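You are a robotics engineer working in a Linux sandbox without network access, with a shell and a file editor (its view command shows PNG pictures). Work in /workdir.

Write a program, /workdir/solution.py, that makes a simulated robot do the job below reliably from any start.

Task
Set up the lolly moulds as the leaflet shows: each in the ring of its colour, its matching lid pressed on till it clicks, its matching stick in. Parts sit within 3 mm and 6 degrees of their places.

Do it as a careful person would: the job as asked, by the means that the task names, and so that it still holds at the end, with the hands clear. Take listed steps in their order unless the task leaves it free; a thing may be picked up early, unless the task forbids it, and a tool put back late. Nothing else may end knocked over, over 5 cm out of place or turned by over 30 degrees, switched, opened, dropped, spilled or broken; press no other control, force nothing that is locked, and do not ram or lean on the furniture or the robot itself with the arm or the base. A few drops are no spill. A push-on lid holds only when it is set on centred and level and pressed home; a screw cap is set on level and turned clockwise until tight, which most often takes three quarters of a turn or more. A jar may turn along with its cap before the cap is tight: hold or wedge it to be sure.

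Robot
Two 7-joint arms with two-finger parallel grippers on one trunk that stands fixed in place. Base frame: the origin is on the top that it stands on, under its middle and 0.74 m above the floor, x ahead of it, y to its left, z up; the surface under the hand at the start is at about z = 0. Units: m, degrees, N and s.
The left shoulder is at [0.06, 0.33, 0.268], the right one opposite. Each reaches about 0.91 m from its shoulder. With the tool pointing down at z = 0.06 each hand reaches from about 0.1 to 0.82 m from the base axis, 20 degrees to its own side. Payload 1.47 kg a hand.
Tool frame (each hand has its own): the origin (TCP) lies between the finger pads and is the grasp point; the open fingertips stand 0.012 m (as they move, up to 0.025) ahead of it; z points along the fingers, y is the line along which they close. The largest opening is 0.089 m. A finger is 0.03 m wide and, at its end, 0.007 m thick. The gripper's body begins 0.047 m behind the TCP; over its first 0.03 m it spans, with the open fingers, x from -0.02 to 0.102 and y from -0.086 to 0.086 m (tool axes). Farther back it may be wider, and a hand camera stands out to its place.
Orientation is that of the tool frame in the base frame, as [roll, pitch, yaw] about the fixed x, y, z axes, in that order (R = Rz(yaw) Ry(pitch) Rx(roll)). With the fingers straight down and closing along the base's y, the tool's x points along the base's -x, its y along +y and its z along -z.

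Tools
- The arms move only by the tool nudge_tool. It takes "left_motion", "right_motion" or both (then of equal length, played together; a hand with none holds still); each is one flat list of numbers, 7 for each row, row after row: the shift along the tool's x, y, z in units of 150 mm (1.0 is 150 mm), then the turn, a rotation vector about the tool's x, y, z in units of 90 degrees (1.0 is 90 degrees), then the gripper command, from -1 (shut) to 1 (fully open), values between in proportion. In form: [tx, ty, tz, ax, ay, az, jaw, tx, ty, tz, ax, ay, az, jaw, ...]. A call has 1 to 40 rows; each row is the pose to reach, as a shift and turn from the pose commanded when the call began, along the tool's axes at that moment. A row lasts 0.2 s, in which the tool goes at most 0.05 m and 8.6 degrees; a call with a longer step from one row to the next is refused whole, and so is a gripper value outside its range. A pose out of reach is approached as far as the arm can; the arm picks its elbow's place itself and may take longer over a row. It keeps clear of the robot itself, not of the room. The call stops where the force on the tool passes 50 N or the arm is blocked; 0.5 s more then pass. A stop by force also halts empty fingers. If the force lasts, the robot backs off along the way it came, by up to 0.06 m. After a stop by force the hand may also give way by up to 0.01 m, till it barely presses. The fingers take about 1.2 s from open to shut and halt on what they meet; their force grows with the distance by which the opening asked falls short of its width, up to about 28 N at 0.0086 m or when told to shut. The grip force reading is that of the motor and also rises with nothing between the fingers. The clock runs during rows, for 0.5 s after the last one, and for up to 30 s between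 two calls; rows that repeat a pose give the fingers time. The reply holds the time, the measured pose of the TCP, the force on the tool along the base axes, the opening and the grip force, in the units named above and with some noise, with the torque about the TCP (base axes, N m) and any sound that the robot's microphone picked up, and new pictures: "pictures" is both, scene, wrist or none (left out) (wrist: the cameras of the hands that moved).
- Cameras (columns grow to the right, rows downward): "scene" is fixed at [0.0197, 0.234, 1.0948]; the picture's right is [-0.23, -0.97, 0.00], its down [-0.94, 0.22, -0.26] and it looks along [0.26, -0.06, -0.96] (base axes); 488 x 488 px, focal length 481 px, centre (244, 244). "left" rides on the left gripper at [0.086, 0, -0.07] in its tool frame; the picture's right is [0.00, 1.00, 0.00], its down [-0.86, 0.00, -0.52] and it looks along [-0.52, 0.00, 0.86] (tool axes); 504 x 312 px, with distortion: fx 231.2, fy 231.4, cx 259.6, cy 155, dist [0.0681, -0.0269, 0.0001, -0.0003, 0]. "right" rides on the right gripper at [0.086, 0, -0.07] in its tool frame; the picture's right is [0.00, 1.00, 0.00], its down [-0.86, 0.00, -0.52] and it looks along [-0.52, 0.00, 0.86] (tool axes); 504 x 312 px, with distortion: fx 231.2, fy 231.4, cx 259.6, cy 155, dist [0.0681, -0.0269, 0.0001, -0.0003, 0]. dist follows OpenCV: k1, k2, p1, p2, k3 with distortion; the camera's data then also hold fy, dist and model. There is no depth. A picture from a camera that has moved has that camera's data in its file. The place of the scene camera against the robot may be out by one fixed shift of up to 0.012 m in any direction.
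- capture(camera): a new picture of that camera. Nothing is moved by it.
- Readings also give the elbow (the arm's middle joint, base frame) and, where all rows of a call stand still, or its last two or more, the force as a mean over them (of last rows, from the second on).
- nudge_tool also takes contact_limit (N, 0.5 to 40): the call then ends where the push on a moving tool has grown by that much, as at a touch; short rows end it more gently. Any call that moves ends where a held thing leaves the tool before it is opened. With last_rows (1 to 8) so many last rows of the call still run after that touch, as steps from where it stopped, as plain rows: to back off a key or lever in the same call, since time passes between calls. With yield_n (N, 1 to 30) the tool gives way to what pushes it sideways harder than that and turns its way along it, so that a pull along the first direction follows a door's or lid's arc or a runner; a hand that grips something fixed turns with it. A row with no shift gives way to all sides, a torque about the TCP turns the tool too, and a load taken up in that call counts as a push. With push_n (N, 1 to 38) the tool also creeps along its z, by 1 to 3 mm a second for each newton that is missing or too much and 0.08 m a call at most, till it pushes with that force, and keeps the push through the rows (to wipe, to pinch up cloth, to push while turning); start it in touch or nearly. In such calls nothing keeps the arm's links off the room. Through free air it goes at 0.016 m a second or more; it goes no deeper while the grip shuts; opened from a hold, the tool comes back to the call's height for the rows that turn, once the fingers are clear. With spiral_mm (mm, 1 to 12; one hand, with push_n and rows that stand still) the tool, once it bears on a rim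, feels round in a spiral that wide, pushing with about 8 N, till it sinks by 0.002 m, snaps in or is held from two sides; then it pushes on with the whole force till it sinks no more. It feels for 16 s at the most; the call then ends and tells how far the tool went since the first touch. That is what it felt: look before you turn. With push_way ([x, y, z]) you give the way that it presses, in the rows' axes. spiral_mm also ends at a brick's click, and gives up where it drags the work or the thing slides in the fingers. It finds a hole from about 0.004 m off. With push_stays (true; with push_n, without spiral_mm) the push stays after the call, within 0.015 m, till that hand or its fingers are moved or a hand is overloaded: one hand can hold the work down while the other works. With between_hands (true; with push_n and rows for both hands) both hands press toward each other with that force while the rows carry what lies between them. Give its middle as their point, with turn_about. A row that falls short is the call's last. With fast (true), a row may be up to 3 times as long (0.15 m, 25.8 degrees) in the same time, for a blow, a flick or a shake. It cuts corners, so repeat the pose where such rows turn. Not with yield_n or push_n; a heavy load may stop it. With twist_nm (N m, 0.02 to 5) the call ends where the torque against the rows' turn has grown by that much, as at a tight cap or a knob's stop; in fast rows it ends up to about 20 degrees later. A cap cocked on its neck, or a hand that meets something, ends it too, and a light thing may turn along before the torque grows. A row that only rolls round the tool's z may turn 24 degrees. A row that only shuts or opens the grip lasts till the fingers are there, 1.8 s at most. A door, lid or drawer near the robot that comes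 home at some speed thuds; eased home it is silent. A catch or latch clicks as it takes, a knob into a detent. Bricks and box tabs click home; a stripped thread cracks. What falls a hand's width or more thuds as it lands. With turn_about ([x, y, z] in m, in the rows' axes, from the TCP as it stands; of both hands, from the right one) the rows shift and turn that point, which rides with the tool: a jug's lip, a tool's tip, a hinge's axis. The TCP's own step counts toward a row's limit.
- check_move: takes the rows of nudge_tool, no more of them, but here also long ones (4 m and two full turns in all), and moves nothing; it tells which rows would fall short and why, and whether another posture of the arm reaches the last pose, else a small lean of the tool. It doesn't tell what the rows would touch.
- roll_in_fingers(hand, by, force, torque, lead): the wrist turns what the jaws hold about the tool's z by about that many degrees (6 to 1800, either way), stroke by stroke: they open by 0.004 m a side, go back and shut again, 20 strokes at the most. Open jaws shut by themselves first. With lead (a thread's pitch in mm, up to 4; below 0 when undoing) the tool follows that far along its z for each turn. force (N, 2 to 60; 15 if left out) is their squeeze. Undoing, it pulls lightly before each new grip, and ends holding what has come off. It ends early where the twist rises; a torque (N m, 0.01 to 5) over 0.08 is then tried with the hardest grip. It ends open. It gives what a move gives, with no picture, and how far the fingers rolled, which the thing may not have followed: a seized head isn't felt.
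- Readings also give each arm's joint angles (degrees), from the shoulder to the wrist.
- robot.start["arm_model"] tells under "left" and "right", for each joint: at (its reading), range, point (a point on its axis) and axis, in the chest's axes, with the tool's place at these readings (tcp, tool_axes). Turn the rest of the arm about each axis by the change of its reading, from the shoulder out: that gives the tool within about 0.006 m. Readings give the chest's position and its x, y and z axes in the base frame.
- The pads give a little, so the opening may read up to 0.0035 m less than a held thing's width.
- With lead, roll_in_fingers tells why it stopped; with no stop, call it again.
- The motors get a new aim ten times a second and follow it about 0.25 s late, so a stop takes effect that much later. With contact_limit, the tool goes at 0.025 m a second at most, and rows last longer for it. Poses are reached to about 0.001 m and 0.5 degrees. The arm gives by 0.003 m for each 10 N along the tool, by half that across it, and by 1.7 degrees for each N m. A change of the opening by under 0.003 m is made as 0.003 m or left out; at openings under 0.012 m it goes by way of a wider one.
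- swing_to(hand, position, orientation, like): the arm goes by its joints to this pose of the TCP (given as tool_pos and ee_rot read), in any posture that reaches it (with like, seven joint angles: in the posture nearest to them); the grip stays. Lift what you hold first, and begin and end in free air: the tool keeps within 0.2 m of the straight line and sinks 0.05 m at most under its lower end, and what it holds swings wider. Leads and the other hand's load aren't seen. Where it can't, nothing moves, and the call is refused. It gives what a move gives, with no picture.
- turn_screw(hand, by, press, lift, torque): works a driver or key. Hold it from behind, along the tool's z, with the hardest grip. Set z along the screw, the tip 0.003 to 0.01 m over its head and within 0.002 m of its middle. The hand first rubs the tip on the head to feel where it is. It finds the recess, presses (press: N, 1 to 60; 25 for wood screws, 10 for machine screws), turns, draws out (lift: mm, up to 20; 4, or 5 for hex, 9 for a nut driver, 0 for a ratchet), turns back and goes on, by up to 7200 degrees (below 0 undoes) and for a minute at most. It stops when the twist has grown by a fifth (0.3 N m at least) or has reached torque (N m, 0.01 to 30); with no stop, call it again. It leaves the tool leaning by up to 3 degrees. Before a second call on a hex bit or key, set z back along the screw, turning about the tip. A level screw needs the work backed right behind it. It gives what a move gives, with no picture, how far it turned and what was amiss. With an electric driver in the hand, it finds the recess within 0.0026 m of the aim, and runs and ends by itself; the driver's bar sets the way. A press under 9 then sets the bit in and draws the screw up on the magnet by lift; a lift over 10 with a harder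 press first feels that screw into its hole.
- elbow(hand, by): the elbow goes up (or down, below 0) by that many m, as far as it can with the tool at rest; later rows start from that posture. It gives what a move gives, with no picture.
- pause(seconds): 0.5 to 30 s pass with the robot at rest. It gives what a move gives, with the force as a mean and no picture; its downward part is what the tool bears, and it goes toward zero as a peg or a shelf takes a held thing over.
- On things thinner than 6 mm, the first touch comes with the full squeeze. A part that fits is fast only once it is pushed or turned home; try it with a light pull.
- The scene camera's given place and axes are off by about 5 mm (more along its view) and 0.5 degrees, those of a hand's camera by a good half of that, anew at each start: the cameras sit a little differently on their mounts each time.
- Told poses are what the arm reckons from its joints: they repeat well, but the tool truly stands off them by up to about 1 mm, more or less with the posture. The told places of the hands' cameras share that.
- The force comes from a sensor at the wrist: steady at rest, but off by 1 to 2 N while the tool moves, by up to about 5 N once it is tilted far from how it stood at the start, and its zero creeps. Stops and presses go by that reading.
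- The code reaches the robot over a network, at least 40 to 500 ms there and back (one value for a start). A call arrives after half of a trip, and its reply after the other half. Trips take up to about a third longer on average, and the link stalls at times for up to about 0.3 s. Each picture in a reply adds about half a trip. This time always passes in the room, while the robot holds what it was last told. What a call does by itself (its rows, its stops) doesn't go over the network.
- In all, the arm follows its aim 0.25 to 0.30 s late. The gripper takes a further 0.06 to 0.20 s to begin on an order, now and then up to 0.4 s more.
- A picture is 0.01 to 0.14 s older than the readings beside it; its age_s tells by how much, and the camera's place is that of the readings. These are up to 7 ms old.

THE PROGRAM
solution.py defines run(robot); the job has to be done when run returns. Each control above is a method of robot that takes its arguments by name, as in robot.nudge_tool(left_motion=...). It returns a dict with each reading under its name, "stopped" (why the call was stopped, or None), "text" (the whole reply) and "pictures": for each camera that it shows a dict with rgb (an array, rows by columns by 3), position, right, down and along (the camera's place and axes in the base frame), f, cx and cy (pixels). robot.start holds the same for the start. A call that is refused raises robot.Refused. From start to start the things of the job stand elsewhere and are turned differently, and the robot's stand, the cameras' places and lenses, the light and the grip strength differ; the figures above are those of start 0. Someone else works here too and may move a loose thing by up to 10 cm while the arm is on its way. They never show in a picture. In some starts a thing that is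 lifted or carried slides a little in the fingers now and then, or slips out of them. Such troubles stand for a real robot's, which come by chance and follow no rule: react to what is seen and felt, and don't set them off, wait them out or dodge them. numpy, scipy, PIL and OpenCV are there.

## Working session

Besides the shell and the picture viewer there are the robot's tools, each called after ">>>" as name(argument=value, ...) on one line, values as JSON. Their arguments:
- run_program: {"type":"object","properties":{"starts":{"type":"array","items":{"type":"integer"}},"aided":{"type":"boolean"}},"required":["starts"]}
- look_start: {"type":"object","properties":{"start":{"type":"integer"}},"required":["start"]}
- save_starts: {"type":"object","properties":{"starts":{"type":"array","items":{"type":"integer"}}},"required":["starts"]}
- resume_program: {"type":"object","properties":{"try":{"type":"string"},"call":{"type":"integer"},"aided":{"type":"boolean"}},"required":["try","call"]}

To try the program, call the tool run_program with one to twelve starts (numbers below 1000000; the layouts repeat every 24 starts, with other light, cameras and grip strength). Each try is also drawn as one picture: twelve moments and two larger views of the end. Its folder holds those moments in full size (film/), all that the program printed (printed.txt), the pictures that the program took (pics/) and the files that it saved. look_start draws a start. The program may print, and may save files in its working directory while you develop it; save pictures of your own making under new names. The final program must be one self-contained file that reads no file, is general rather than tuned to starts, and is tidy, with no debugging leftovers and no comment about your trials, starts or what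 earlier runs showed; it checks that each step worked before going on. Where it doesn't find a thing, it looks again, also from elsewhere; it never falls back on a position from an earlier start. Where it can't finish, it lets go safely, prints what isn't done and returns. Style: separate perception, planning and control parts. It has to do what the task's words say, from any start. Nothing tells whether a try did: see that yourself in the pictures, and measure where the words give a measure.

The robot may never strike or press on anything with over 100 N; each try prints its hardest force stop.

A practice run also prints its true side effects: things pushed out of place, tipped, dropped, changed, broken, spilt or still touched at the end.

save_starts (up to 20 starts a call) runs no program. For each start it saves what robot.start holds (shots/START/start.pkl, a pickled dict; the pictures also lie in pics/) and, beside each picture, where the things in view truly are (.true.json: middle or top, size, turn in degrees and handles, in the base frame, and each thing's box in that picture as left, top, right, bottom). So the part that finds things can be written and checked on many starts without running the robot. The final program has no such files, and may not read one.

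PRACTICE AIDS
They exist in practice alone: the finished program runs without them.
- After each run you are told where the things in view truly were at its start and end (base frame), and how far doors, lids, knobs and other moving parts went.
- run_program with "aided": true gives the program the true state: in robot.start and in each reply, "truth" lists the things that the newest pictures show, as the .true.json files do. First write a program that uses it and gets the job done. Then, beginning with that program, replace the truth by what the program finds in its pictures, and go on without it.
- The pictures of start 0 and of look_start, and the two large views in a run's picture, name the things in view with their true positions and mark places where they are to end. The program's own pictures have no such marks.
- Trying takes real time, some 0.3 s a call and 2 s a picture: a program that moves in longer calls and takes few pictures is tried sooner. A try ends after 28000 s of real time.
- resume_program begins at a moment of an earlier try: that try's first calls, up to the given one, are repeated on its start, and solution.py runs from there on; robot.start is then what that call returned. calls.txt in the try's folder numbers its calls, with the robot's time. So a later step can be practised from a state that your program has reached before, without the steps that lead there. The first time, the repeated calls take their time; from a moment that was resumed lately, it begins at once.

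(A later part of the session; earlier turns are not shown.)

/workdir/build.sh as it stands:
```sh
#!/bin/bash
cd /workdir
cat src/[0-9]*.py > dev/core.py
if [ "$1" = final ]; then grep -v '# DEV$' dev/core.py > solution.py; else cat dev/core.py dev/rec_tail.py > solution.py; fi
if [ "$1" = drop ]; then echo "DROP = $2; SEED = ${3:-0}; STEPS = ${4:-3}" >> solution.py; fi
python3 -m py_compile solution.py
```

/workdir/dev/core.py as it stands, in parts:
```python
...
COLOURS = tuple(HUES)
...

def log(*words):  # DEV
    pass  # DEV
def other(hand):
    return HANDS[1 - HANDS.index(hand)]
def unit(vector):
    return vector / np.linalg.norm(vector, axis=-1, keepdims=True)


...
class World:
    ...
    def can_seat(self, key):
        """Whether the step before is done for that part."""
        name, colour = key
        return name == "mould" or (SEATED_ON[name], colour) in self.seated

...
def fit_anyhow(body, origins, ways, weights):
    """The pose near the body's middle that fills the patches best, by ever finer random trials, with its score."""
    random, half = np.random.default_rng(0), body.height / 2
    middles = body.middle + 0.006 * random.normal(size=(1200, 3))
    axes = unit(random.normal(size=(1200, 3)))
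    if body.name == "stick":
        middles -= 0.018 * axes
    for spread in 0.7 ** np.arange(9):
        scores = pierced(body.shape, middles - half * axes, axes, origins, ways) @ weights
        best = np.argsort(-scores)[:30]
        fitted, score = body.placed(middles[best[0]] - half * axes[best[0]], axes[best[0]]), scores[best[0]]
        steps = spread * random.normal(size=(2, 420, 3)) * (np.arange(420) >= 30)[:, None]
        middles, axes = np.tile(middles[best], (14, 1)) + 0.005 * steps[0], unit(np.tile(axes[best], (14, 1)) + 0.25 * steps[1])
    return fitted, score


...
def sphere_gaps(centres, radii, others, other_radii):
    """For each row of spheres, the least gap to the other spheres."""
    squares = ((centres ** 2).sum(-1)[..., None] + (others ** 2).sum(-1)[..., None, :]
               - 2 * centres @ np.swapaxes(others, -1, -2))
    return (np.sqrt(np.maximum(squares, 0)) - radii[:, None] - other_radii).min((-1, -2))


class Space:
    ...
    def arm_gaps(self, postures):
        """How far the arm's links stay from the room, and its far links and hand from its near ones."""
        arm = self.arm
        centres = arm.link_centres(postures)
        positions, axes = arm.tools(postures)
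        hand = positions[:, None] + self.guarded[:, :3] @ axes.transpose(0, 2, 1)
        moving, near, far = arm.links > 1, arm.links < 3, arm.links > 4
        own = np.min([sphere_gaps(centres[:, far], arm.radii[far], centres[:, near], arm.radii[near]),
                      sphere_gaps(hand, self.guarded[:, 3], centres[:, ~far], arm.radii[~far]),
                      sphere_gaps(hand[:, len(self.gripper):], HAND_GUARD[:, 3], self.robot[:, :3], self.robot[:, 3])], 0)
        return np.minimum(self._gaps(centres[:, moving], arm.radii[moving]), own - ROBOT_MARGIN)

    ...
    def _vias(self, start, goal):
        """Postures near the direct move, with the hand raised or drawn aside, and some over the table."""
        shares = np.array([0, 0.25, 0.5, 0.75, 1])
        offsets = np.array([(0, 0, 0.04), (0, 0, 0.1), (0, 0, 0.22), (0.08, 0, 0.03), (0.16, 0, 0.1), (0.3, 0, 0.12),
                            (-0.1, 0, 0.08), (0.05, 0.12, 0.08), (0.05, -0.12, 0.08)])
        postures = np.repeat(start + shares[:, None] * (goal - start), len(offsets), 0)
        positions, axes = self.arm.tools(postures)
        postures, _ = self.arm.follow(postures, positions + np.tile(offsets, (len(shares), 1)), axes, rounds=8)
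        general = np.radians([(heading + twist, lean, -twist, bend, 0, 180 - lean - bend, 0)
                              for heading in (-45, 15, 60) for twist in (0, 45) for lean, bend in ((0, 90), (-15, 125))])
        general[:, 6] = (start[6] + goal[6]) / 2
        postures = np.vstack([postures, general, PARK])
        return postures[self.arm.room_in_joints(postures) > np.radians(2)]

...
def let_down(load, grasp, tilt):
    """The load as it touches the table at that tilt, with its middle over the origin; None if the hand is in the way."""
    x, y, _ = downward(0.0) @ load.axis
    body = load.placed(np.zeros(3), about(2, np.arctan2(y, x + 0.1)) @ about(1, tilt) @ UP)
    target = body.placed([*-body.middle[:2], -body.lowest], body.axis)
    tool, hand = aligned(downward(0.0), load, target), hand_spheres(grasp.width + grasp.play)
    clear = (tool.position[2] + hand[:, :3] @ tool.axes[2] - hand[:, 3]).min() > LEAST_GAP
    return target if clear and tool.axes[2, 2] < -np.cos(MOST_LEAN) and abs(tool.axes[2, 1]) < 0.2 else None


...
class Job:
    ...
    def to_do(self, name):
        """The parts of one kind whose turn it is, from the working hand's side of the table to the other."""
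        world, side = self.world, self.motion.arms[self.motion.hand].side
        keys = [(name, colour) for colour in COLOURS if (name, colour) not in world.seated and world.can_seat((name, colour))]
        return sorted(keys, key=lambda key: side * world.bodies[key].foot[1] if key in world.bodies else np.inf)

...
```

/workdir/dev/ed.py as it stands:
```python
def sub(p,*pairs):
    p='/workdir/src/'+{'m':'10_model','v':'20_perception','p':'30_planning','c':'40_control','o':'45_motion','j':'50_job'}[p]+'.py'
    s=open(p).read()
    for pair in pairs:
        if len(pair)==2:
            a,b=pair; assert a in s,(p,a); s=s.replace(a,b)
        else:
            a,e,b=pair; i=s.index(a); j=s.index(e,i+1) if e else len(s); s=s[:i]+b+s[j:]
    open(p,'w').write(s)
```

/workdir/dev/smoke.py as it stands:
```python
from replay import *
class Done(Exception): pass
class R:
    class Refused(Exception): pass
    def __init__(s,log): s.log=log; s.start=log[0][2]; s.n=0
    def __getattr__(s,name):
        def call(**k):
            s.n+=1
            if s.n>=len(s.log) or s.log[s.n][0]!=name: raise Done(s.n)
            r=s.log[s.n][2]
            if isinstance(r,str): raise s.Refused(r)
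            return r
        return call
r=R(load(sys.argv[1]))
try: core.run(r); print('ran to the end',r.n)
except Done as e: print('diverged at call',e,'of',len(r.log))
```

```bash
cd /workdir/dev && cat > _e.py <<'EOF'
from ed import sub
import re,glob
sub('v',
('''        middles, axes = np.tile(middles[best], (14, 1)) + 0.005 * steps[0], unit(np.tile(axes[best], (14, 1)) + 0.25 * steps[1])
''','''        middles = np.tile(middles[best], (14, 1)) + 0.005 * steps[0]
        axes = unit(np.tile(axes[best], (14, 1)) + 0.25 * steps[1])
'''))
sub('p',
('''        moving, near, far = arm.links > 1''','''        guard = hand[:, len(self.gripper):]
        moving, near, far = arm.links > 1'''),
('sphere_gaps(hand[:, len(self.gripper):], HAND','sphere_gaps(guard, HAND'),
('''for twist in (0, 45) for lean, bend in''','''for twist in (0, 45)
                              for lean, bend in'''),
('"""The load as it touches the table at that tilt, with its middle over the origin; None if the hand is in the way."""','"""The load touching the table at that tilt, with its middle over the origin; None if the hand is in the way."""'))
sub('j',
('''        keys = [(name, colour) for colour in COLOURS if (name, colour) not in world.seated and world.can_seat((name, colour))]
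''','''        keys = [key for key in product([name], COLOURS) if key not in world.seated and world.can_seat(key)]
'''))
sub('m',('''def log(*words):  # DEV
    pass  # DEV
def other(hand):''','''def log(*words):  # DEV
    pass  # DEV
def other_hand(hand):'''))
for f in glob.glob('/workdir/src/*.py'):
    s=open(f).read(); open(f,'w').write(re.sub(r'\bother\(','other_hand(',s))
EOF
python3 _e.py; cd ..; ./build.sh; cd dev; python3 names.py core.py; python3 smoke.py 026_start74 2>&1 | tail -2
```

```text
undefined set() set()
unused {'words'}
long []
All six moulds are set up.
ran to the end 340
```

```bash
cd /workdir && ./build.sh drop "(0.2,0.2,0.6)" 7 3 && tail -1 solution.py
```

```text
DROP = (0.2,0.2,0.6); SEED = 7; STEPS = 3
```

>>> run_program(starts=[84,85,86,87,88,89,90,91,92,93,94,95], aided=true)

```text
start 84: the program ran to its end; ended at 930 s after 586 calls; force stops 0; side effects: none; picture: runs/027_start84/film.png
truly, at the start (base frame, m): lolly stand middle [0.26, 0.09, 0.021], turned -90.0 degrees; red lolly mould middle [0.414, 0.384, 0.038], turned -44.0 degrees; red lolly stick middle [0.391, -0.143, 0.064], turned -94.0 degrees; orange lolly mould middle [0.244, 0.518, 0.038], turned 141.0 degrees; orange lolly stick middle [0.399, -0.029, 0.064], turned -94.0 degrees; yellow lolly mould middle [0.443, 0.099, 0.038], turned -1.0 degrees; yellow lolly stick middle [0.388, -0.181, 0.064], turned -94.0 degrees; green lolly mould middle [0.329, 0.295, 0.038], turned -103.0 degrees; green lolly stick middle [0.386, -0.219, 0.064], turned -94.0 degrees; blue lolly mould middle [0.436, 0.225, 0.038], turned -11.0 degrees; blue lolly stick middle [0.396, -0.067, 0.064], turned -94.0 degrees; purple lolly mould middle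 [0.071, 0.194, 0.038], turned -162.0 degrees; purple lolly stick middle [0.393, -0.105, 0.064], turned -94.0 degrees; red mould lid middle [0.45, -0.333, 0.012], turned 93.0 degrees; orange mould lid middle [0.16, -0.137, 0.012], turned 37.0 degrees; yellow mould lid middle [0.131, 0.091, 0.012], turned 155.0 degrees
truly, at the end (base frame, m): lolly stand middle [0.26, 0.09, 0.021], turned -90.0 degrees; red lolly mould middle [0.294, 0.158, 0.044], turned -29.0 degrees; red lolly stick middle [0.294, 0.158, 0.079], turned 69.0 degrees; orange lolly mould middle [0.294, 0.089, 0.044], turned 4.0 degrees; orange lolly stick middle [0.295, 0.089, 0.079], turned -94.0 degrees; yellow lolly mould middle [0.295, 0.022, 0.044], turned 1.0 degrees; yellow lolly stick middle [0.295, 0.021, 0.079], turned -146.0 degrees; green lolly mould middle [0.227, 0.158, 0.044], turned -134.0 degrees; green lolly stick middle [0.227, 0.158, 0.079], turned -57.0 degrees; blue lolly mould middle [0.226, 0.09, 0.044], turned 151.0 degrees; blue lolly stick middle [0.227, 0.09, 0.079], turned -94.0 degrees; purple lolly mould middle [0.226, 0.022, 0.044], turned 179.0 degrees; purple lolly stick middle [0.226, 0.021, 0.079], turned -36.0 degrees; red mould lid middle [0.294, 0.158, 0.083], turned 77.0 degrees; orange mould lid middle [0.294, 0.089, 0.083], turned 127.0 degrees; yellow mould lid middle [0.295, 0.022, 0.083], turned 155.0 degrees
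11 lines; last: All six moulds are set up.

start 85: the program ran to its end; ended at 953 s after 614 calls; force stops 0; side effects: none; picture: runs/027_start85/film.png
truly, at the start (base frame, m): lolly stand middle [0.251, -0.044, 0.021], turned -89.0 degrees; red lolly mould middle [0.452, 0.193, 0.038], turned 138.0 degrees; red lolly stick middle [0.38, -0.271, 0.064], turned -90.0 degrees; orange lolly mould middle [0.442, 0.293, 0.038], turned 69.0 degrees; orange lolly stick middle [0.379, -0.157, 0.064], turned -90.0 degrees; yellow lolly mould middle [0.173, 0.172, 0.038], turned 86.0 degrees; yellow lolly stick middle [0.38, -0.309, 0.064], turned -90.0 degrees; green lolly mould middle [0.266, 0.433, 0.038], turned 23.0 degrees; green lolly stick middle [0.38, -0.347, 0.064], turned -90.0 degrees; blue lolly mould middle [0.349, 0.164, 0.038], turned 172.0 degrees; blue lolly stick middle [0.379, -0.195, 0.064], turned -90.0 degrees; purple lolly mould middle [0.073, 0.203, 0.038], turned 155.0 degrees; purple lolly stick middle [0.379, -0.233, 0.064], turned -90.0 degrees; red mould lid middle [0.228, -0.462, 0.012], turned 137.0 degrees; orange mould lid middle [0.082, -0.209, 0.012], turned -111.0 degrees; yellow mould lid middle [0.525, -0.364, 0.012], turned 125.0 degrees
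truly, at the end (base frame, m): lolly stand middle [0.251, -0.044, 0.021], turned -89.0 degrees; red lolly mould middle [0.284, 0.024, 0.044], turned 108.0 degrees; red lolly stick middle [0.285, 0.025, 0.079], turned -87.0 degrees; orange lolly mould middle [0.286, -0.044, 0.044], turned 67.0 degrees; orange lolly stick middle [0.317, -0.141, 0.046], turned -94.0 degrees; yellow lolly mould middle [0.286, -0.111, 0.044], turned 117.0 degrees; yellow lolly stick middle [0.287, -0.111, 0.079], turned -30.0 degrees; green lolly mould middle [0.216, 0.024, 0.044], turned -83.0 degrees; green lolly stick middle [0.216, 0.024, 0.079], turned 41.0 degrees; blue lolly mould middle [0.217, -0.045, 0.044], turned 147.0 degrees; blue lolly stick middle [0.217, -0.045, 0.079], turned -90.0 degrees; purple lolly mould middle [0.219, -0.113, 0.044], turned 171.0 degrees; purple lolly stick middle [0.219, -0.113, 0.079], turned 57.0 degrees; red mould lid middle [0.284, 0.024, 0.083], turned -87.0 degrees; orange mould lid middle [0.286, -0.044, 0.083], turned -172.0 degrees; yellow mould lid middle [0.286, -0.111, 0.083], turned 111.0 degrees
11 lines; last: Not done: orange stick

start 86: the program ran to its end; ended at 2587 s after 1380 calls; force stops 0; side effects: none; picture: runs/027_start86/film.png
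truly, at the start (base frame, m): lolly stand middle [0.269, 0.191, 0.021], turned -89.0 degrees; red lolly mould middle [0.313, 0.436, 0.038], turned -113.0 degrees; red lolly stick middle [0.395, -0.019, 0.064], turned -90.0 degrees; orange lolly mould middle [0.401, 0.384, 0.038], turned -63.0 degrees; orange lolly stick middle [0.395, 0.095, 0.064], turned -90.0 degrees; yellow lolly mould middle [0.413, 0.263, 0.038], turned 164.0 degrees; yellow lolly stick middle [0.395, -0.057, 0.064], turned -90.0 degrees; green lolly mould middle [0.182, 0.484, 0.038], turned -173.0 degrees; green lolly stick middle [0.395, -0.095, 0.064], turned -90.0 degrees; blue lolly stick middle [0.395, 0.057, 0.064], turned -90.0 degrees; purple lolly mould middle [0.083, 0.181, 0.038], turned -41.0 degrees; purple lolly stick middle [0.395, 0.019, 0.064], turned -90.0 degrees; red mould lid middle [0.081, 0.075, 0.012], turned 21.0 degrees; orange mould lid middle [0.287, -0.093, 0.012], turned -51.0 degrees; yellow mould lid middle [0.406, 0.186, 0.012], turned 25.0 degrees; green mould lid middle [0.116, -0.097, 0.012], turned -101.0 degrees
truly, at the end (base frame, m): lolly stand middle [0.269, 0.191, 0.021], turned -89.0 degrees; red lolly mould middle [0.301, 0.26, 0.044], turned -179.0 degrees; red lolly stick middle [0.301, 0.26, 0.079], turned 15.0 degrees; orange lolly mould middle [0.304, 0.191, 0.044], turned 164.0 degrees; orange lolly stick middle [0.26, -0.03, 0.01], turned -75.0 degrees; yellow lolly mould middle [0.305, 0.123, 0.044], turned 134.0 degrees; yellow lolly stick middle [0.305, 0.124, 0.079], turned -102.0 degrees; green lolly mould middle [0.233, 0.258, 0.044], turned -140.0 degrees; green lolly stick middle [0.234, 0.259, 0.079], turned -75.0 degrees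; blue lolly mould middle [0.235, 0.19, 0.044], turned 83.0 degrees; blue lolly stick middle [0.234, 0.19, 0.079], turned 174.0 degrees; purple lolly mould middle [0.236, 0.122, 0.044], turned 11.0 degrees; purple lolly stick middle [0.236, 0.123, 0.079], turned 175.0 degrees; red mould lid middle [0.301, 0.26, 0.083], turned -87.0 degrees; orange mould lid middle [0.304, 0.191, 0.083], turned -23.0 degrees; yellow mould lid middle [0.305, 0.123, 0.083], turned 11.0 degrees
28 lines; last: Not done: orange stick

start 87: the program ran to its end; ended at 1026 s after 591 calls; force stops 0; side effects: none; picture: runs/027_start87/film.png
truly, at the start (base frame, m): lolly stand middle [0.395, 0.029, 0.021], turned -3.0 degrees; red lolly mould middle [0.347, 0.188, 0.038], turned 91.0 degrees; red lolly stick middle [0.395, -0.219, 0.064], turned -90.0 degrees; orange lolly mould middle [0.163, 0.048, 0.038], turned 63.0 degrees; orange lolly stick middle [0.395, -0.105, 0.064], turned -90.0 degrees; yellow lolly mould middle [0.397, 0.38, 0.038], turned 59.0 degrees; yellow lolly stick middle [0.395, -0.257, 0.064], turned -90.0 degrees; green lolly mould middle [0.237, -0.065, 0.038], turned 88.0 degrees; green lolly stick middle [0.395, -0.295, 0.064], turned -90.0 degrees; blue lolly mould middle [0.095, 0.186, 0.038], turned -3.0 degrees; blue lolly stick middle [0.395, -0.143, 0.064], turned -90.0 degrees; purple lolly mould middle [0.422, 0.151, 0.038], turned 110.0 degrees; purple lolly stick middle [0.395, -0.181, 0.064], turned -90.0 degrees; red mould lid middle [0.142, -0.13, 0.012], turned 164.0 degrees; orange mould lid middle [0.354, -0.377, 0.012], turned 121.0 degrees; yellow mould lid middle [0.255, -0.178, 0.012], turned 36.0 degrees
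truly, at the end (base frame, m): lolly stand middle [0.395, 0.029, 0.021], turned -3.0 degrees; red lolly mould middle [0.329, 0.066, 0.044], turned 75.0 degrees; red lolly stick middle [0.328, 0.066, 0.079], turned -10.0 degrees; orange lolly mould middle [0.398, 0.063, 0.044], turned 77.0 degrees; orange lolly stick middle [0.398, 0.062, 0.079], turned -94.0 degrees; yellow lolly mould middle [0.466, 0.06, 0.044], turned -1.0 degrees; yellow lolly stick middle [0.466, 0.06, 0.079], turned -50.0 degrees; green lolly mould middle [0.325, -0.001, 0.044], turned -51.0 degrees; green lolly stick middle [0.325, 0.0, 0.079], turned -105.0 degrees; blue lolly mould middle [0.393, -0.005, 0.044], turned -32.0 degrees; blue lolly stick middle [0.394, -0.004, 0.079], turned 110.0 degrees; purple lolly mould middle [0.461, -0.009, 0.044], turned 93.0 degrees; purple lolly stick middle [0.462, -0.009, 0.079], turned -100.0 degrees; red mould lid middle [0.329, 0.066, 0.083], turned 161.0 degrees; orange mould lid middle [0.398, 0.063, 0.083], turned -162.0 degrees; yellow mould lid middle [0.466, 0.06, 0.083], turned 21.0 degrees
11 lines; last: All six moulds are set up.

start 88: the program ran to its end; ended at 1008 s after 610 calls; force stops 0; side effects: none; picture: runs/027_start88/film.png
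truly, at the start (base frame, m): lolly stand middle [0.265, -0.233, 0.021], turned -90.0 degrees; red lolly mould middle [0.347, 0.196, 0.038], turned -11.0 degrees; red lolly stick middle [0.4, -0.384, 0.064], turned -85.0 degrees; orange lolly mould middle [0.117, 0.013, 0.038], turned -161.0 degrees; orange lolly stick middle [0.389, -0.271, 0.064], turned -85.0 degrees; yellow lolly mould middle [0.383, 0.053, 0.038], turned 174.0 degrees; yellow lolly stick middle [0.403, -0.422, 0.064], turned -85.0 degrees; green lolly mould middle [0.221, -0.052, 0.038], turned -43.0 degrees; green lolly stick middle [0.406, -0.46, 0.064], turned -85.0 degrees; blue lolly mould middle [0.31, 0.014, 0.038], turned -1.0 degrees; blue lolly stick middle [0.393, -0.309, 0.064], turned -85.0 degrees; purple lolly mould middle [0.368, -0.065, 0.038], turned -39.0 degrees; purple lolly stick middle [0.396, -0.347, 0.064], turned -85.0 degrees; orange mould lid middle [0.42, -0.636, 0.012], turned -22.0 degrees; yellow mould lid middle [0.28, -0.458, 0.012], turned -92.0 degrees; green mould lid middle [0.087, -0.231, 0.012], turned -26.0 degrees
truly, at the end (base frame, m): lolly stand middle [0.265, -0.233, 0.021], turned -90.0 degrees; red lolly mould middle [0.299, -0.165, 0.044], turned -71.0 degrees; red lolly stick middle [0.299, -0.165, 0.079], turned 34.0 degrees; orange lolly mould middle [0.299, -0.232, 0.044], turned -121.0 degrees; orange lolly stick middle [0.298, -0.232, 0.079], turned -78.0 degrees; yellow lolly mould middle [0.3, -0.301, 0.044], turned 173.0 degrees; yellow lolly stick middle [0.3, -0.302, 0.079], turned -55.0 degrees; green lolly mould middle [0.231, -0.165, 0.044], turned -50.0 degrees; green lolly stick middle [0.374, -0.331, 0.02], turned -170.0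 degrees; blue lolly mould middle [0.231, -0.232, 0.044], turned -150.0 degrees; blue lolly stick middle [0.231, -0.232, 0.079], turned -145.0 degrees; purple lolly mould middle [0.232, -0.302, 0.044], turned 32.0 degrees; purple lolly stick middle [0.233, -0.302, 0.079], turned -75.0 degrees; red mould lid middle [0.299, -0.165, 0.083], turned -42.0 degrees; orange mould lid middle [0.299, -0.232, 0.083], turned -155.0 degrees; yellow mould lid middle [0.3, -0.301, 0.083], turned -31.0 degrees
13 lines; last: Not done: green stick

start 89: the program ran to its end; ended at 1167 s after 674 calls; force stops 0; side effects: none; picture: runs/027_start89/film.png
truly, at the start (base frame, m): lolly stand middle [0.158, 0.124, 0.021], turned 78.0 degrees; red lolly mould middle [0.208, 0.393, 0.038], turned 179.0 degrees; red lolly stick middle [0.381, -0.119, 0.064], turned -86.0 degrees; orange lolly mould middle [0.431, 0.367, 0.038], turned -95.0 degrees; orange lolly stick middle [0.373, -0.006, 0.064], turned -86.0 degrees; yellow lolly mould middle [0.384, 0.269, 0.038], turned -5.0 degrees; yellow lolly stick middle [0.384, -0.157, 0.064], turned -86.0 degrees; green lolly mould middle [0.276, 0.424, 0.038], turned 177.0 degrees; green lolly stick middle [0.386, -0.195, 0.064], turned -86.0 degrees; blue lolly mould middle [0.178, 0.327, 0.038], turned 125.0 degrees; blue lolly stick middle [0.376, -0.043, 0.064], turned -86.0 degrees; purple lolly mould middle [0.473, 0.257, 0.038], turned -60.0 degrees; purple lolly stick middle [0.378, -0.081, 0.064], turned -86.0 degrees; red mould lid middle [0.211, -0.377, 0.012], turned 139.0 degrees; orange mould lid middle [0.555, -0.098, 0.012], turned 58.0 degrees; yellow mould lid middle [0.306, 0.258, 0.012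], turned -114.0 degrees
truly, at the end (base frame, m): lolly stand middle [0.159, 0.124, 0.021], turned 78.0 degrees; red lolly mould middle [0.111, 0.065, 0.044], turned 121.0 degrees; red lolly stick middle [0.112, 0.065, 0.079], turned -100.0 degrees; orange lolly mould middle [0.125, 0.131, 0.044], turned 131.0 degrees; orange lolly stick middle [0.126, 0.131, 0.079], turned -91.0 degrees; yellow lolly mould middle [0.139, 0.198, 0.044], turned 72.0 degrees; yellow lolly stick middle [0.14, 0.197, 0.079], turned -102.0 degrees; green lolly mould middle [0.178, 0.05, 0.044], turned 57.0 degrees; green lolly stick middle [0.178, 0.051, 0.079], turned -54.0 degrees; blue lolly mould middle [0.192, 0.117, 0.044], turned 79.0 degrees; blue lolly stick middle [0.192, 0.117, 0.079], turned 4.0 degrees; purple lolly mould middle [0.207, 0.183, 0.044], turned 75.0 degrees; purple lolly stick middle [0.207, 0.184, 0.079], turned 4.0 degrees; red mould lid middle [0.111, 0.065, 0.083], turned 113.0 degrees; orange mould lid middle [0.125, 0.131, 0.083], turned 86.0 degrees; yellow mould lid middle [0.139, 0.198, 0.083], turned -142.0 degrees
9 lines; last: All six moulds are set up.

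start 90: the program ran to its end; ended at 1264 s after 628 calls; force stops 0; side effects: none; picture: runs/027_start90/film.png
truly, at the start (base frame, m): lolly stand middle [0.265, 0.159, 0.021], turned -84.0 degrees; red lolly mould middle [0.399, 0.328, 0.038], turned -139.0 degrees; red lolly stick middle [0.461, -0.045, 0.064], turned -86.0 degrees; orange lolly mould middle [0.353, 0.585, 0.038], turned -152.0 degrees; orange lolly stick middle [0.453, 0.069, 0.064], turned -86.0 degrees; yellow lolly mould middle [0.407, 0.442, 0.038], turned -174.0 degrees; yellow lolly stick middle [0.464, -0.083, 0.064], turned -86.0 degrees; green lolly mould middle [0.484, 0.172, 0.038], turned 143.0 degrees; green lolly stick middle [0.467, -0.12, 0.064], turned -86.0 degrees; blue lolly mould middle [0.325, 0.35, 0.038], turned -142.0 degrees; blue lolly stick middle [0.455, 0.031, 0.064], turned -86.0 degrees; purple lolly mould middle [0.199, 0.436, 0.038], turned 45.0 degrees; purple lolly stick middle [0.458, -0.007, 0.064], turned -86.0 degrees; red mould lid middle [0.114, -0.162, 0.012], turned 45.0 degrees; orange mould lid middle [0.282, -0.012, 0.012], turned 156.0 degrees; yellow mould lid middle [0.233, -0.238, 0.012], turned 175.0 degrees
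truly, at the end (base frame, m): lolly stand middle [0.262, 0.16, 0.021], turned -83.0 degrees; red lolly mould middle [0.287, 0.231, 0.044], turned -154.0 degrees; red lolly stick middle [0.287, 0.231, 0.079], turned -101.0 degrees; orange lolly mould middle [0.296, 0.164, 0.044], turned 43.0 degrees; orange lolly stick middle [0.296, 0.165, 0.079], turned -78.0 degrees; yellow lolly mould middle [0.305, 0.096, 0.044], turned -108.0 degrees; yellow lolly stick middle [0.304, 0.096, 0.079], turned 88.0 degrees; green lolly mould middle [0.22, 0.223, 0.044], turned -30.0 degrees; green lolly stick middle [0.22, 0.224, 0.079], turned 108.0 degrees; blue lolly mould middle [0.228, 0.156, 0.044], turned -72.0 degrees; blue lolly stick middle [0.228, 0.157, 0.079], turned 74.0 degrees; purple lolly mould middle [0.237, 0.088, 0.044], turned -149.0 degrees; purple lolly stick middle [0.236, 0.088, 0.079], turned -55.0 degrees; red mould lid middle [0.287, 0.231, 0.083], turned -107.0 degrees; orange mould lid middle [0.296, 0.164, 0.083], turned 142.0 degrees; yellow mould lid middle [0.305, 0.096, 0.083], turned -141.0 degrees
12 lines; last: All six moulds are set up.

start 91: the program ran to its end; ended at 1236 s after 763 calls; force stops 0; side effects: none; picture: runs/027_start91/film.png
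truly, at the start (base frame, m): lolly stand middle [0.272, -0.01, 0.021], turned -91.0 degrees; red lolly mould middle [0.125, 0.032, 0.038], turned 9.0 degrees; red lolly stick middle [0.397, -0.236, 0.064], turned -91.0 degrees; orange lolly mould middle [0.341, 0.34, 0.038], turned 5.0 degrees; orange lolly stick middle [0.398, -0.122, 0.064], turned -91.0 degrees; yellow lolly mould middle [0.102, 0.15, 0.038], turned 24.0 degrees; yellow lolly stick middle [0.396, -0.274, 0.064], turned -91.0 degrees; green lolly mould middle [0.412, 0.013, 0.038], turned -172.0 degrees; green lolly stick middle [0.396, -0.312, 0.064], turned -91.0 degrees; blue lolly mould middle [0.3, 0.206, 0.038], turned -35.0 degrees; blue lolly stick middle [0.398, -0.16, 0.064], turned -91.0 degrees; purple lolly mould middle [0.201, 0.215, 0.038], turned -51.0 degrees; purple lolly stick middle [0.397, -0.198, 0.064], turned -91.0 degrees; red mould lid middle [0.109, -0.224, 0.012], turned 103.0 degrees; orange mould lid middle [0.307, -0.348, 0.012], turned 103.0 degrees; yellow mould lid middle [0.132, -0.437, 0.012], turned 154.0 degrees
truly, at the end (base frame, m): lolly stand middle [0.272, -0.01, 0.021], turned -91.0 degrees; red lolly mould middle [0.308, 0.057, 0.044], turned 18.0 degrees; red lolly stick middle [0.308, 0.057, 0.079], turned -105.0 degrees; orange lolly mould middle [0.307, -0.012, 0.044], turned 19.0 degrees; orange lolly stick middle [0.306, -0.012, 0.079], turned -145.0 degrees; yellow lolly mould middle [0.305, -0.08, 0.044], turned 102.0 degrees; yellow lolly stick middle [0.305, -0.08, 0.079], turned -91.0 degrees; green lolly mould middle [0.24, 0.058, 0.044], turned -127.0 degrees; green lolly stick middle [0.24, 0.059, 0.079], turned 101.0 degrees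; blue lolly mould middle [0.239, -0.009, 0.044], turned -64.0 degrees; blue lolly stick middle [0.239, -0.009, 0.079], turned -46.0 degrees; purple lolly mould middle [0.236, -0.077, 0.044], turned -140.0 degrees; purple lolly stick middle [0.237, -0.077, 0.079], turned -106.0 degrees; red mould lid middle [0.308, 0.057, 0.083], turned 110.0 degrees; orange mould lid middle [0.307, -0.012, 0.083], turned 115.0 degrees; yellow mould lid middle [0.305, -0.08, 0.083], turned -72.0 degrees
13 lines; last: All six moulds are set up.

start 92: the program ran to its end; ended at 1021 s after 520 calls; force stops 0; side effects: none; picture: runs/027_start92/film.png
truly, at the start (base frame, m): lolly stand middle [0.384, 0.156, 0.021], turned 177.0 degrees; red lolly mould middle [0.076, 0.186, 0.038], turned -48.0 degrees; red lolly stick middle [0.386, -0.11, 0.064], turned -91.0 degrees; orange lolly mould middle [0.426, 0.327, 0.038], turned -175.0 degrees; orange lolly stick middle [0.389, 0.004, 0.064], turned -91.0 degrees; yellow lolly mould middle [0.449, 0.402, 0.038], turned -103.0 degrees; yellow lolly stick middle [0.385, -0.148, 0.064], turned -91.0 degrees; green lolly stick middle [0.384, -0.186, 0.064], turned -91.0 degrees; blue lolly mould middle [0.237, 0.398, 0.038], turned 160.0 degrees; blue lolly stick middle [0.388, -0.034, 0.064], turned -91.0 degrees; purple lolly mould middle [0.334, 0.348, 0.038], turned 141.0 degrees; purple lolly stick middle [0.387, -0.072, 0.064], turned -91.0 degrees; red mould lid middle [0.185, -0.009, 0.012], turned -172.0 degrees; orange mould lid middle [0.254, -0.293, 0.012], turned 77.0 degrees; yellow mould lid middle [0.401, -0.323, 0.012], turned -33.0 degrees; green mould lid middle [0.055, -0.124, 0.012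], turned -73.0 degrees
truly, at the end (base frame, m): lolly stand middle [0.384, 0.156, 0.021], turned 177.0 degrees; red lolly mould middle [0.45, 0.118, 0.044], turned -1.0 degrees; red lolly stick middle [0.45, 0.118, 0.079], turned -91.0 degrees; orange lolly mould middle [0.383, 0.122, 0.044], turned 139.0 degrees; orange lolly stick middle [0.427, -0.002, 0.011], turned 20.0 degrees; yellow lolly mould middle [0.314, 0.126, 0.044], turned -133.0 degrees; yellow lolly stick middle [0.315, 0.127, 0.079], turned -93.0 degrees; green lolly mould middle [0.455, 0.186, 0.044], turned -75.0 degrees; green lolly stick middle [0.456, 0.186, 0.079], turned 91.0 degrees; blue lolly mould middle [0.387, 0.189, 0.044], turned 147.0 degrees; blue lolly stick middle [0.387, 0.19, 0.079], turned -152.0 degrees; purple lolly mould middle [0.318, 0.193, 0.044], turned 82.0 degrees; purple lolly stick middle [0.319, 0.193, 0.079], turned -90.0 degrees; red mould lid middle [0.45, 0.118, 0.083], turned -126.0 degrees; orange mould lid middle [0.383, 0.122, 0.083], turned -176.0 degrees; yellow mould lid middle [0.314, 0.126, 0.083], turned -23.0 degrees
9 lines; last: Not done: orange stick

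start 93: the program ran to its end; ended at 1155 s after 741 calls; force stops 1, the hardest at 52 N; side effects: none; picture: runs/027_start93/film.png
truly, at the start (base frame, m): lolly stand middle [0.202, 0.092, 0.021], turned 17.0 degrees; red lolly mould middle [0.3, 0.396, 0.038], turned 44.0 degrees; red lolly stick middle [0.396, -0.135, 0.064], turned -92.0 degrees; orange lolly stick middle [0.4, -0.021, 0.064], turned -92.0 degrees; yellow lolly mould middle [0.366, 0.248, 0.038], turned 173.0 degrees; yellow lolly stick middle [0.395, -0.173, 0.064], turned -92.0 degrees; green lolly mould middle [0.22, 0.285, 0.038], turned -178.0 degrees; green lolly stick middle [0.394, -0.211, 0.064], turned -92.0 degrees; blue lolly mould middle [0.276, -0.065, 0.038], turned -33.0 degrees; blue lolly stick middle [0.399, -0.059, 0.064], turned -92.0 degrees; purple lolly mould middle [0.376, 0.352, 0.038], turned 140.0 degrees; purple lolly stick middle [0.398, -0.097, 0.064], turned -92.0 degrees; red mould lid middle [0.538, 0.032, 0.012], turned 125.0 degrees; yellow mould lid middle [0.451, -0.287, 0.012], turned 63.0 degrees; green mould lid middle [0.161, -0.075, 0.012], turned -138.0 degrees; blue mould lid middle [0.091, -0.158, 0.012], turned 65.0 degrees
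truly, at the end (base frame, m): lolly stand middle [0.202, 0.092, 0.021], turned 17.0 degrees; red lolly mould middle [0.128, 0.105, 0.044], turned -62.0 degrees; red lolly stick middle [0.128, 0.104, 0.079], turned 85.0 degrees; orange lolly mould middle [0.193, 0.125, 0.044], turned 107.0 degrees; orange lolly stick middle [0.192, 0.124, 0.079], turned 86.0 degrees; yellow lolly mould middle [0.258, 0.144, 0.044], turned 129.0 degrees; yellow lolly stick middle [0.257, 0.144, 0.079], turned -78.0 degrees; green lolly mould middle [0.147, 0.04, 0.044], turned -135.0 degrees; green lolly stick middle [0.147, 0.041, 0.079], turned -47.0 degrees; blue lolly mould middle [0.212, 0.059, 0.044], turned -36.0 degrees; blue lolly stick middle [0.212, 0.059, 0.079], turned -24.0 degrees; purple lolly mould middle [0.277, 0.079, 0.044], turned 108.0 degrees; purple lolly stick middle [0.276, 0.079, 0.079], turned -90.0 degrees; red mould lid middle [0.128, 0.105, 0.083], turned -104.0 degrees; orange mould lid middle [0.193, 0.125, 0.083], turned 16.0 degrees; yellow mould lid middle [0.258, 0.144, 0.083], turned -162.0 degrees
14 lines; last: All six moulds are set up.

start 94: the program ran to its end; ended at 1098 s after 676 calls; force stops 0; side effects: none; picture: runs/027_start94/film.png
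truly, at the start (base frame, m): lolly stand middle [0.26, 0.14, 0.021], turned -90.0 degrees; red lolly mould middle [0.367, 0.295, 0.038], turned 138.0 degrees; red lolly stick middle [0.381, -0.047, 0.064], turned -90.0 degrees; orange lolly stick middle [0.38, 0.067, 0.064], turned -90.0 degrees; yellow lolly mould middle [0.207, 0.43, 0.038], turned 79.0 degrees; yellow lolly stick middle [0.381, -0.085, 0.064], turned -90.0 degrees; green lolly mould middle [0.124, 0.226, 0.038], turned -93.0 degrees; green lolly stick middle [0.381, -0.123, 0.064], turned -90.0 degrees; blue lolly mould middle [0.382, 0.182, 0.038], turned -96.0 degrees; blue lolly stick middle [0.38, 0.029, 0.064], turned -90.0 degrees; purple lolly mould middle [0.275, 0.341, 0.038], turned 92.0 degrees; purple lolly stick middle [0.38, -0.009, 0.064], turned -90.0 degrees; red mould lid middle [0.057, -0.098, 0.012], turned -166.0 degrees; yellow mould lid middle [0.25, -0.077, 0.012], turned 82.0 degrees; green mould lid middle [0.057, 0.099, 0.012], turned -144.0 degrees; blue mould lid middle [0.147, -0.131, 0.012], turned -80.0 degrees
truly, at the end (base frame, m): lolly stand middle [0.26, 0.14, 0.021], turned -90.0 degrees; red lolly mould middle [0.294, 0.208, 0.044], turned -147.0 degrees; red lolly stick middle [0.294, 0.209, 0.079], turned -10.0 degrees; orange lolly mould middle [0.295, 0.14, 0.044], turned -50.0 degrees; orange lolly stick middle [0.295, 0.14, 0.079], turned -134.0 degrees; yellow lolly mould middle [0.294, 0.071, 0.044], turned -10.0 degrees; yellow lolly stick middle [0.293, 0.072, 0.079], turned -126.0 degrees; green lolly mould middle [0.226, 0.208, 0.044], turned -92.0 degrees; green lolly stick middle [0.227, 0.207, 0.079], turned 27.0 degrees; blue lolly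 mould middle [0.227, 0.14, 0.044], turned -112.0 degrees; blue lolly stick middle [0.227, 0.141, 0.079], turned -151.0 degrees; purple lolly mould middle [0.227, 0.072, 0.044], turned 1.0 degrees; purple lolly stick middle [0.228, 0.072, 0.079], turned -28.0 degrees; red mould lid middle [0.294, 0.208, 0.083], turned -118.0 degrees; orange mould lid middle [0.295, 0.14, 0.083], turned -30.0 degrees; yellow mould lid middle [0.294, 0.071, 0.083], turned 68.0 degrees
11 lines; last: All six moulds are set up.

start 95: the program ran to its end; ended at 1209 s after 669 calls; force stops 0; side effects: ly stick yellow on the floor; picture: runs/027_start95/film.png
truly, at the start (base frame, m): lolly stand middle [0.31, -0.129, 0.021], turned 178.0 degrees; red lolly mould middle [0.271, 0.09, 0.038], turned 15.0 degrees; red lolly stick middle [0.32, -0.381, 0.064], turned -91.0 degrees; orange lolly mould middle [0.029, 0.14, 0.038], turned -121.0 degrees; orange lolly stick middle [0.323, -0.267, 0.064], turned -91.0 degrees; yellow lolly mould middle [0.344, 0.021, 0.038], turned 87.0 degrees; yellow lolly stick middle [0.32, -0.419, 0.064], turned -91.0 degrees; green lolly mould middle [0.093, -0.08, 0.038], turned 79.0 degrees; green lolly stick middle [0.319, -0.457, 0.064], turned -91.0 degrees; blue lolly mould middle [0.124, 0.034, 0.038], turned -102.0 degrees; blue lolly stick middle [0.322, -0.305, 0.064], turned -91.0 degrees; purple lolly mould middle [0.282, 0.277, 0.038], turned 151.0 degrees; purple lolly stick middle [0.321, -0.343, 0.064], turned -91.0 degrees; orange mould lid middle [0.187, -0.434, 0.012], turned -117.0 degrees; yellow mould lid middle [0.405, -0.344, 0.012], turned 79.0 degrees; green mould lid middle [0.053, -0.222,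 0.012], turned 154.0 degrees
truly, at the end (base frame, m): lolly stand middle [0.31, -0.129, 0.021], turned 178.0 degrees; red lolly mould middle [0.377, -0.166, 0.044], turned 1.0 degrees; red lolly stick middle [0.674, -0.073, 0.01], turned -134.0 degrees; orange lolly mould middle [0.309, -0.163, 0.044], turned 0.0 degrees; orange lolly stick middle [0.309, -0.162, 0.079], turned -48.0 degrees; yellow lolly mould middle [0.241, -0.161, 0.044], turned 88.0 degrees; yellow lolly stick middle [-0.448, -0.781, -0.73], turned -168.0 degrees; green lolly mould middle [0.379, -0.097, 0.044], turned -102.0 degrees; green lolly stick middle [0.379, -0.097, 0.079], turned 53.0 degrees; blue lolly mould middle [0.311, -0.095, 0.044], turned -52.0 degrees; blue lolly stick middle [0.311, -0.095, 0.079], turned -168.0 degrees; purple lolly mould middle [0.243, -0.093, 0.044], turned 60.0 degrees; purple lolly stick middle [0.243, -0.093, 0.079], turned -107.0 degrees; red mould lid middle [0.377, -0.166, 0.083], turned 107.0 degrees; orange mould lid middle [0.309, -0.163, 0.083], turned -115.0 degrees; yellow mould lid middle [0.241, -0.161, 0.083], turned 139.0 degrees
13 lines; last: Not done: red stick, yellow stick
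```

```bash
cd /workdir && cp -r src src_027; python3 dev/sum3.py 027 '*' 260 | grep -v "All six" | grep -v "^   [a-z]* [a-z]* DROP [a-z0-9]*\(\[[-0-9 ]*\]\)\?([lr][-0-9]*S)$" | cut -c1-290; grep -c TESTDROP runs/027*/calls.log | cut -d: -f2 | tr '\n' ' '; grep -h TESTDROP runs/027*/calls.log | awk '{print $3}' | sort | uniq -c
```

```text
## 027_start84
   70 PRINT swing failed left [117.   0. -94. 132.   9.  75. 119.] [ 98. -25. -60. 133.  -3.  83. 135.] [117.   0. -94. 132.   9.  75. 1
   71 PRINT swing failed left [117.   0. -94. 132.   9.  75. 119.] [ 91. -27. -46. 130.  -1.  88. 136.] [117.   0. -94. 132.   9.  75. 1
   434 PRINT swing failed right [144. -78. -30. 176. -30.  81.  -3.] [147. -80. -34. 176. -33.  83. 120.] [141. -77. -28. 177. -28.  80. 
   506 PRINT swing failed right [ 19. -36.  20. 155.  18.  61. 119.] [  9. -58.  36. 177.  35.  61. 120.] [ 19. -36.  20. 155.  18.  61. 
   507 PRINT swing failed right [ 19. -36.  20. 155.  18.  61. 119.] [  9. -58.  36. 177.  35.  61. 120.] [ 19. -36.  20. 155.  18.  61. 
   508 PRINT swing failed right [ 19. -36.  20. 155.  18.  61. 119.] [  8. -59.  37. 177.  36.  62. 120.] [ 19. -36.  20. 155.  18.  61. 
   green lid SLIP@206 t166[152 -295 14](r150T) t180[442 115 12](l-179) t146[440 110 15](r119) up(l0S)
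   yellow stick DROP t90[-12 -180 10](r-83) t90[442 111 10](r-20S)
## 027_start85
   614 PRINT Not done: orange stick
   purple lid DROP t180[523 -121 12](r-179) t146[418 11 15](l119) up(l0S)
   purple stick DROP t90[152 -215 10](r97) t90[420 11 10](l-20S)
   orange stick DROP t75[317 -141 47] "out of reach for now"@607  "out of reach for now"@607  "out of reach for now"@607
## 027_start86
   604 PRINT swing failed right [ -3.  82. 126. 130. -55. 145. -60.] [ -2.  97. 146. 143. -63. 151. -68.] [-12.  90. 144. 145. -63. 141. 
   1380 PRINT Not done: orange stick
   orange mould DROP t86[365 380 18](l-85) t85[316 -211 18](r-35S)
   red mould gone "something has been moved"@148 up(l0S)
   red lid DROP up(l-22)
   purple lid DROP t166[518 100 14](l150T) "it is not where it was"@336 t165[519 102 14](l-180T) t147[525 32 15](l119) up(l0S)
   blue lid DROP t180[196 48 12](l179) t145[203 -10 15](l107) up(r12)
   green lid DROP t145[1 -125 15](r107) SLIP@622 t180[216 51 12](l179) slid@647 t180[255 -23 12](r179) t180[265 -35 12](r-179) t146[264 -31 15](l107) up(r0S)
   orange stick DROP t89[361 122 10](l125T) t90[259 -30 10](l-55S) "the fingers did not close on it"@1029 t90[259 -30 10](r-55S) "the fingers did not close on it"@1052 t90[259 -30 10](r-55S) "the fingers did not close on it"@1071 t90[259 -30 10](l-55S) "the fingers did not cl
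## 027_start87
   197 PRINT swing failed right [ 24. -53.  20. 167.  19.  66. 119.] [ 12. -59.  37. 177.  36.  62. 120.] [ 24. -53.  20. 167.  19.  66. 
   198 PRINT swing failed right [ 24. -53.  20. 167.  19.  66. 119.] [ 11. -60.  39. 177.  38.  63. 120.] [ 24. -53.  20. 167.  19.  66. 
   199 PRINT swing failed right [ 24. -53.  20. 167.  19.  66. 119.] [ 12. -59.  37. 177.  36.  62. 120.] [ 24. -53.  20. 167.  19.  66. 
   yellow lid DROP t180[211 -204 12](l179) SLIP@217 t180[244 -146 12](l179) t146[238 -132 15](r107) up(r0S)
   blue stick DROP t90[319 -115 10](r97) t90[239 -130 10](r-20S)
## 027_start88
   610 PRINT Not done: green stick
   purple mould DROP t86[365 -13 18](r-35S) slid@146
   orange lid DROP t147[425 -636 15](r107) up(r0S)
   green stick DROP t89[370 -328 20] "out of reach for now"@357  "out of reach for now"@603  "out of reach for now"@603
   red stick DROP t90[493 -594 10](r-55S) "the fingers did not close on it"@424 t90[493 -594 10](r-55S) "the fingers did not close on it"@445 t90[493 -594 10](r-83) t90[340 -11 10](r-35S)
## 027_start89
   red mould DROP t86[155 394 18](l-108T) t86[338 131 18](l-20S)
   orange lid DROP t180[559 -104 12](r-179) t145[359 132 15](l107) up(l0S)
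   purple lid "it did not go in"@348
   red lid DROP t180[238 -381 12](l-167) t145[340 130 15](r119) up(r0S)
## 027_start90
   335 no route right [ 65.  15.   2. 105.  -0.  60.  68.] [-168.   67. -138.  158.   34.   95.  162.] [0.053 0.022]
   335 no route right [ 65.  15.   2. 105.  -0.  60.  68.] [-157.   61. -142.  158.   28.   90.  157.] [0.053 0.01 ]
   335 no route right [ 65.  15.   2. 105.  -0.  60.  68.] [-157.   67. -137.  158.   30.   91.  129.] [0.051 0.006]
   335 no route right [ 65.  15.   2. 105.  -0.  60.  68.] [-169.   74. -133.  157.   36.   98.  132.] [0.049 0.018]
   green mould DROP t87[509 146 19](r58ST)
   blue mould SLIP@98 t85[423 335 18](l90) t85[306 -139 18](r-20S)
   yellow mould DROP t86[337 281 18](r90) t85[316 -128 18](r-35S) slid@255 "it did not go in"@258
   red lid "there was no clear way for the arm"@335 (r22) DROP up(r22)
   yellow stick DROP t90[333 28 10](l97) SLIP@486 t90[294 -16 10](r-55S)
## 027_start91
   206 PRINT swing failed left [133. -80. -33. 143. -36. 113.  13.] [150. -93. -38. 157. -41. 112.  15.] [145. -89. -37. 158. -39. 107.  
   207 PRINT swing failed left [145. -89. -37. 158. -39. 107.  11.] [153. -95. -38. 157. -42. 113.  32.] [147. -91. -37. 157. -40. 108.  
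   red mould DROP t86[150 87 18](l90) t87[521 -110 19](r-20S) SLIP@110 t180[504 -234 38](r140) t85[525 -270 18](r45S) SLIP@166 t86[480 -130 18](r58S)
   green lid DROP t144[284 -281 16](l-143) t146[361 208 15](l107) up(l0S)
   orange stick DROP t90[390 47 10](l-83) t90[361 212 10](l-35S)
## 027_start92
   520 PRINT Not done: orange stick
   blue mould gone up(l0S)
   orange lid DROP t172[247 -284 13](l-167) t180[256 -3 12](r-179) t146[262 -9 15](l107) up(r0S)
   orange stick DROP t94[427 -1 11] "out of reach for now"@513  "out of reach for now"@513  "out of reach for now"@513
## 027_start93
   439 PRINT swing failed right [ 144.  -83.  -39.  157.  -39.  101. -123.] [148. -86. -40. 157. -41. 104.   0.] [142. -81. -38. 158. -38
   440 PRINT swing failed right [142. -81. -38. 158. -38.  99.  -5.] [148. -86. -40. 157. -41. 104. 120.] [141. -80. -38. 158. -38.  98. 
   459 PRINT swing failed right [142. -75. -61. 171. -59.  80.  -2.] [145. -80. -63. 170. -62.  85. 120.] [141. -74. -60. 171. -58.  79. 
   blue mould DROP t80[240 -10 21](l-125) t85[255 -153 18](r-20S) "a move fell short"@102 (l-35S)
   green mould DROP t86[161 374 18](l90) t86[260 -150 18](r-35S)
   red lid DROP t146[389 40 15](l105T) SLIP@339 t146[416 93 15](r107) up(r0S)
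   blue lid DROP t145[65 -115 15](l107) up(r0S)
   red stick SLIP@662 up(r0S) DROP up(r0S)
## 027_start94
   red mould DROP t85[380 336 18](l-20S) slid@107
   orange lid DROP t180[316 -232 12](l179) t146[241 -71 15](r119) up(r0S)
   yellow stick DROP t101[399 -91 15](r65S) "something has been moved"@476 "it is not seen in its place"@615 t44[343 105 36](l-72T) t90[256 -74 10](r55S)
   red stick gone up(r0S)
   orange stick gone up(l0S) DROP up(l0S)
   purple stick gone up(r0S) DROP up(r0S)
   blue stick gone up(r0S) DROP up(l0S)
## 027_start95
   54 PRINT swing failed left [136. -67. -26. 154. -26.  90.  94.] [154. -79. -34. 158. -34.  97.  97.] [147. -75. -31. 159. -30.  93.  
   55 PRINT swing failed left [147. -75. -31. 159. -30.  93.  91.] [161. -83. -36. 158. -37. 101. 102.] [153. -78. -34. 159. -33.  96.  
   669 PRINT Not done: red stick, yellow stick
   blue mould gone "something has been moved"@92 up(l0S) gone "something has been moved"@96 up(l0S)
   orange lid gone up(r12)
   yellow stick DROP
   red stick DROP t91[675 -73 10] "out of reach for now"@473  "out of reach for now"@553  "out of reach for now"@607
3 7 9 6 7 7 7 8 5 7 8 5      18 lid:
     14 mould:
     47 stick:
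```

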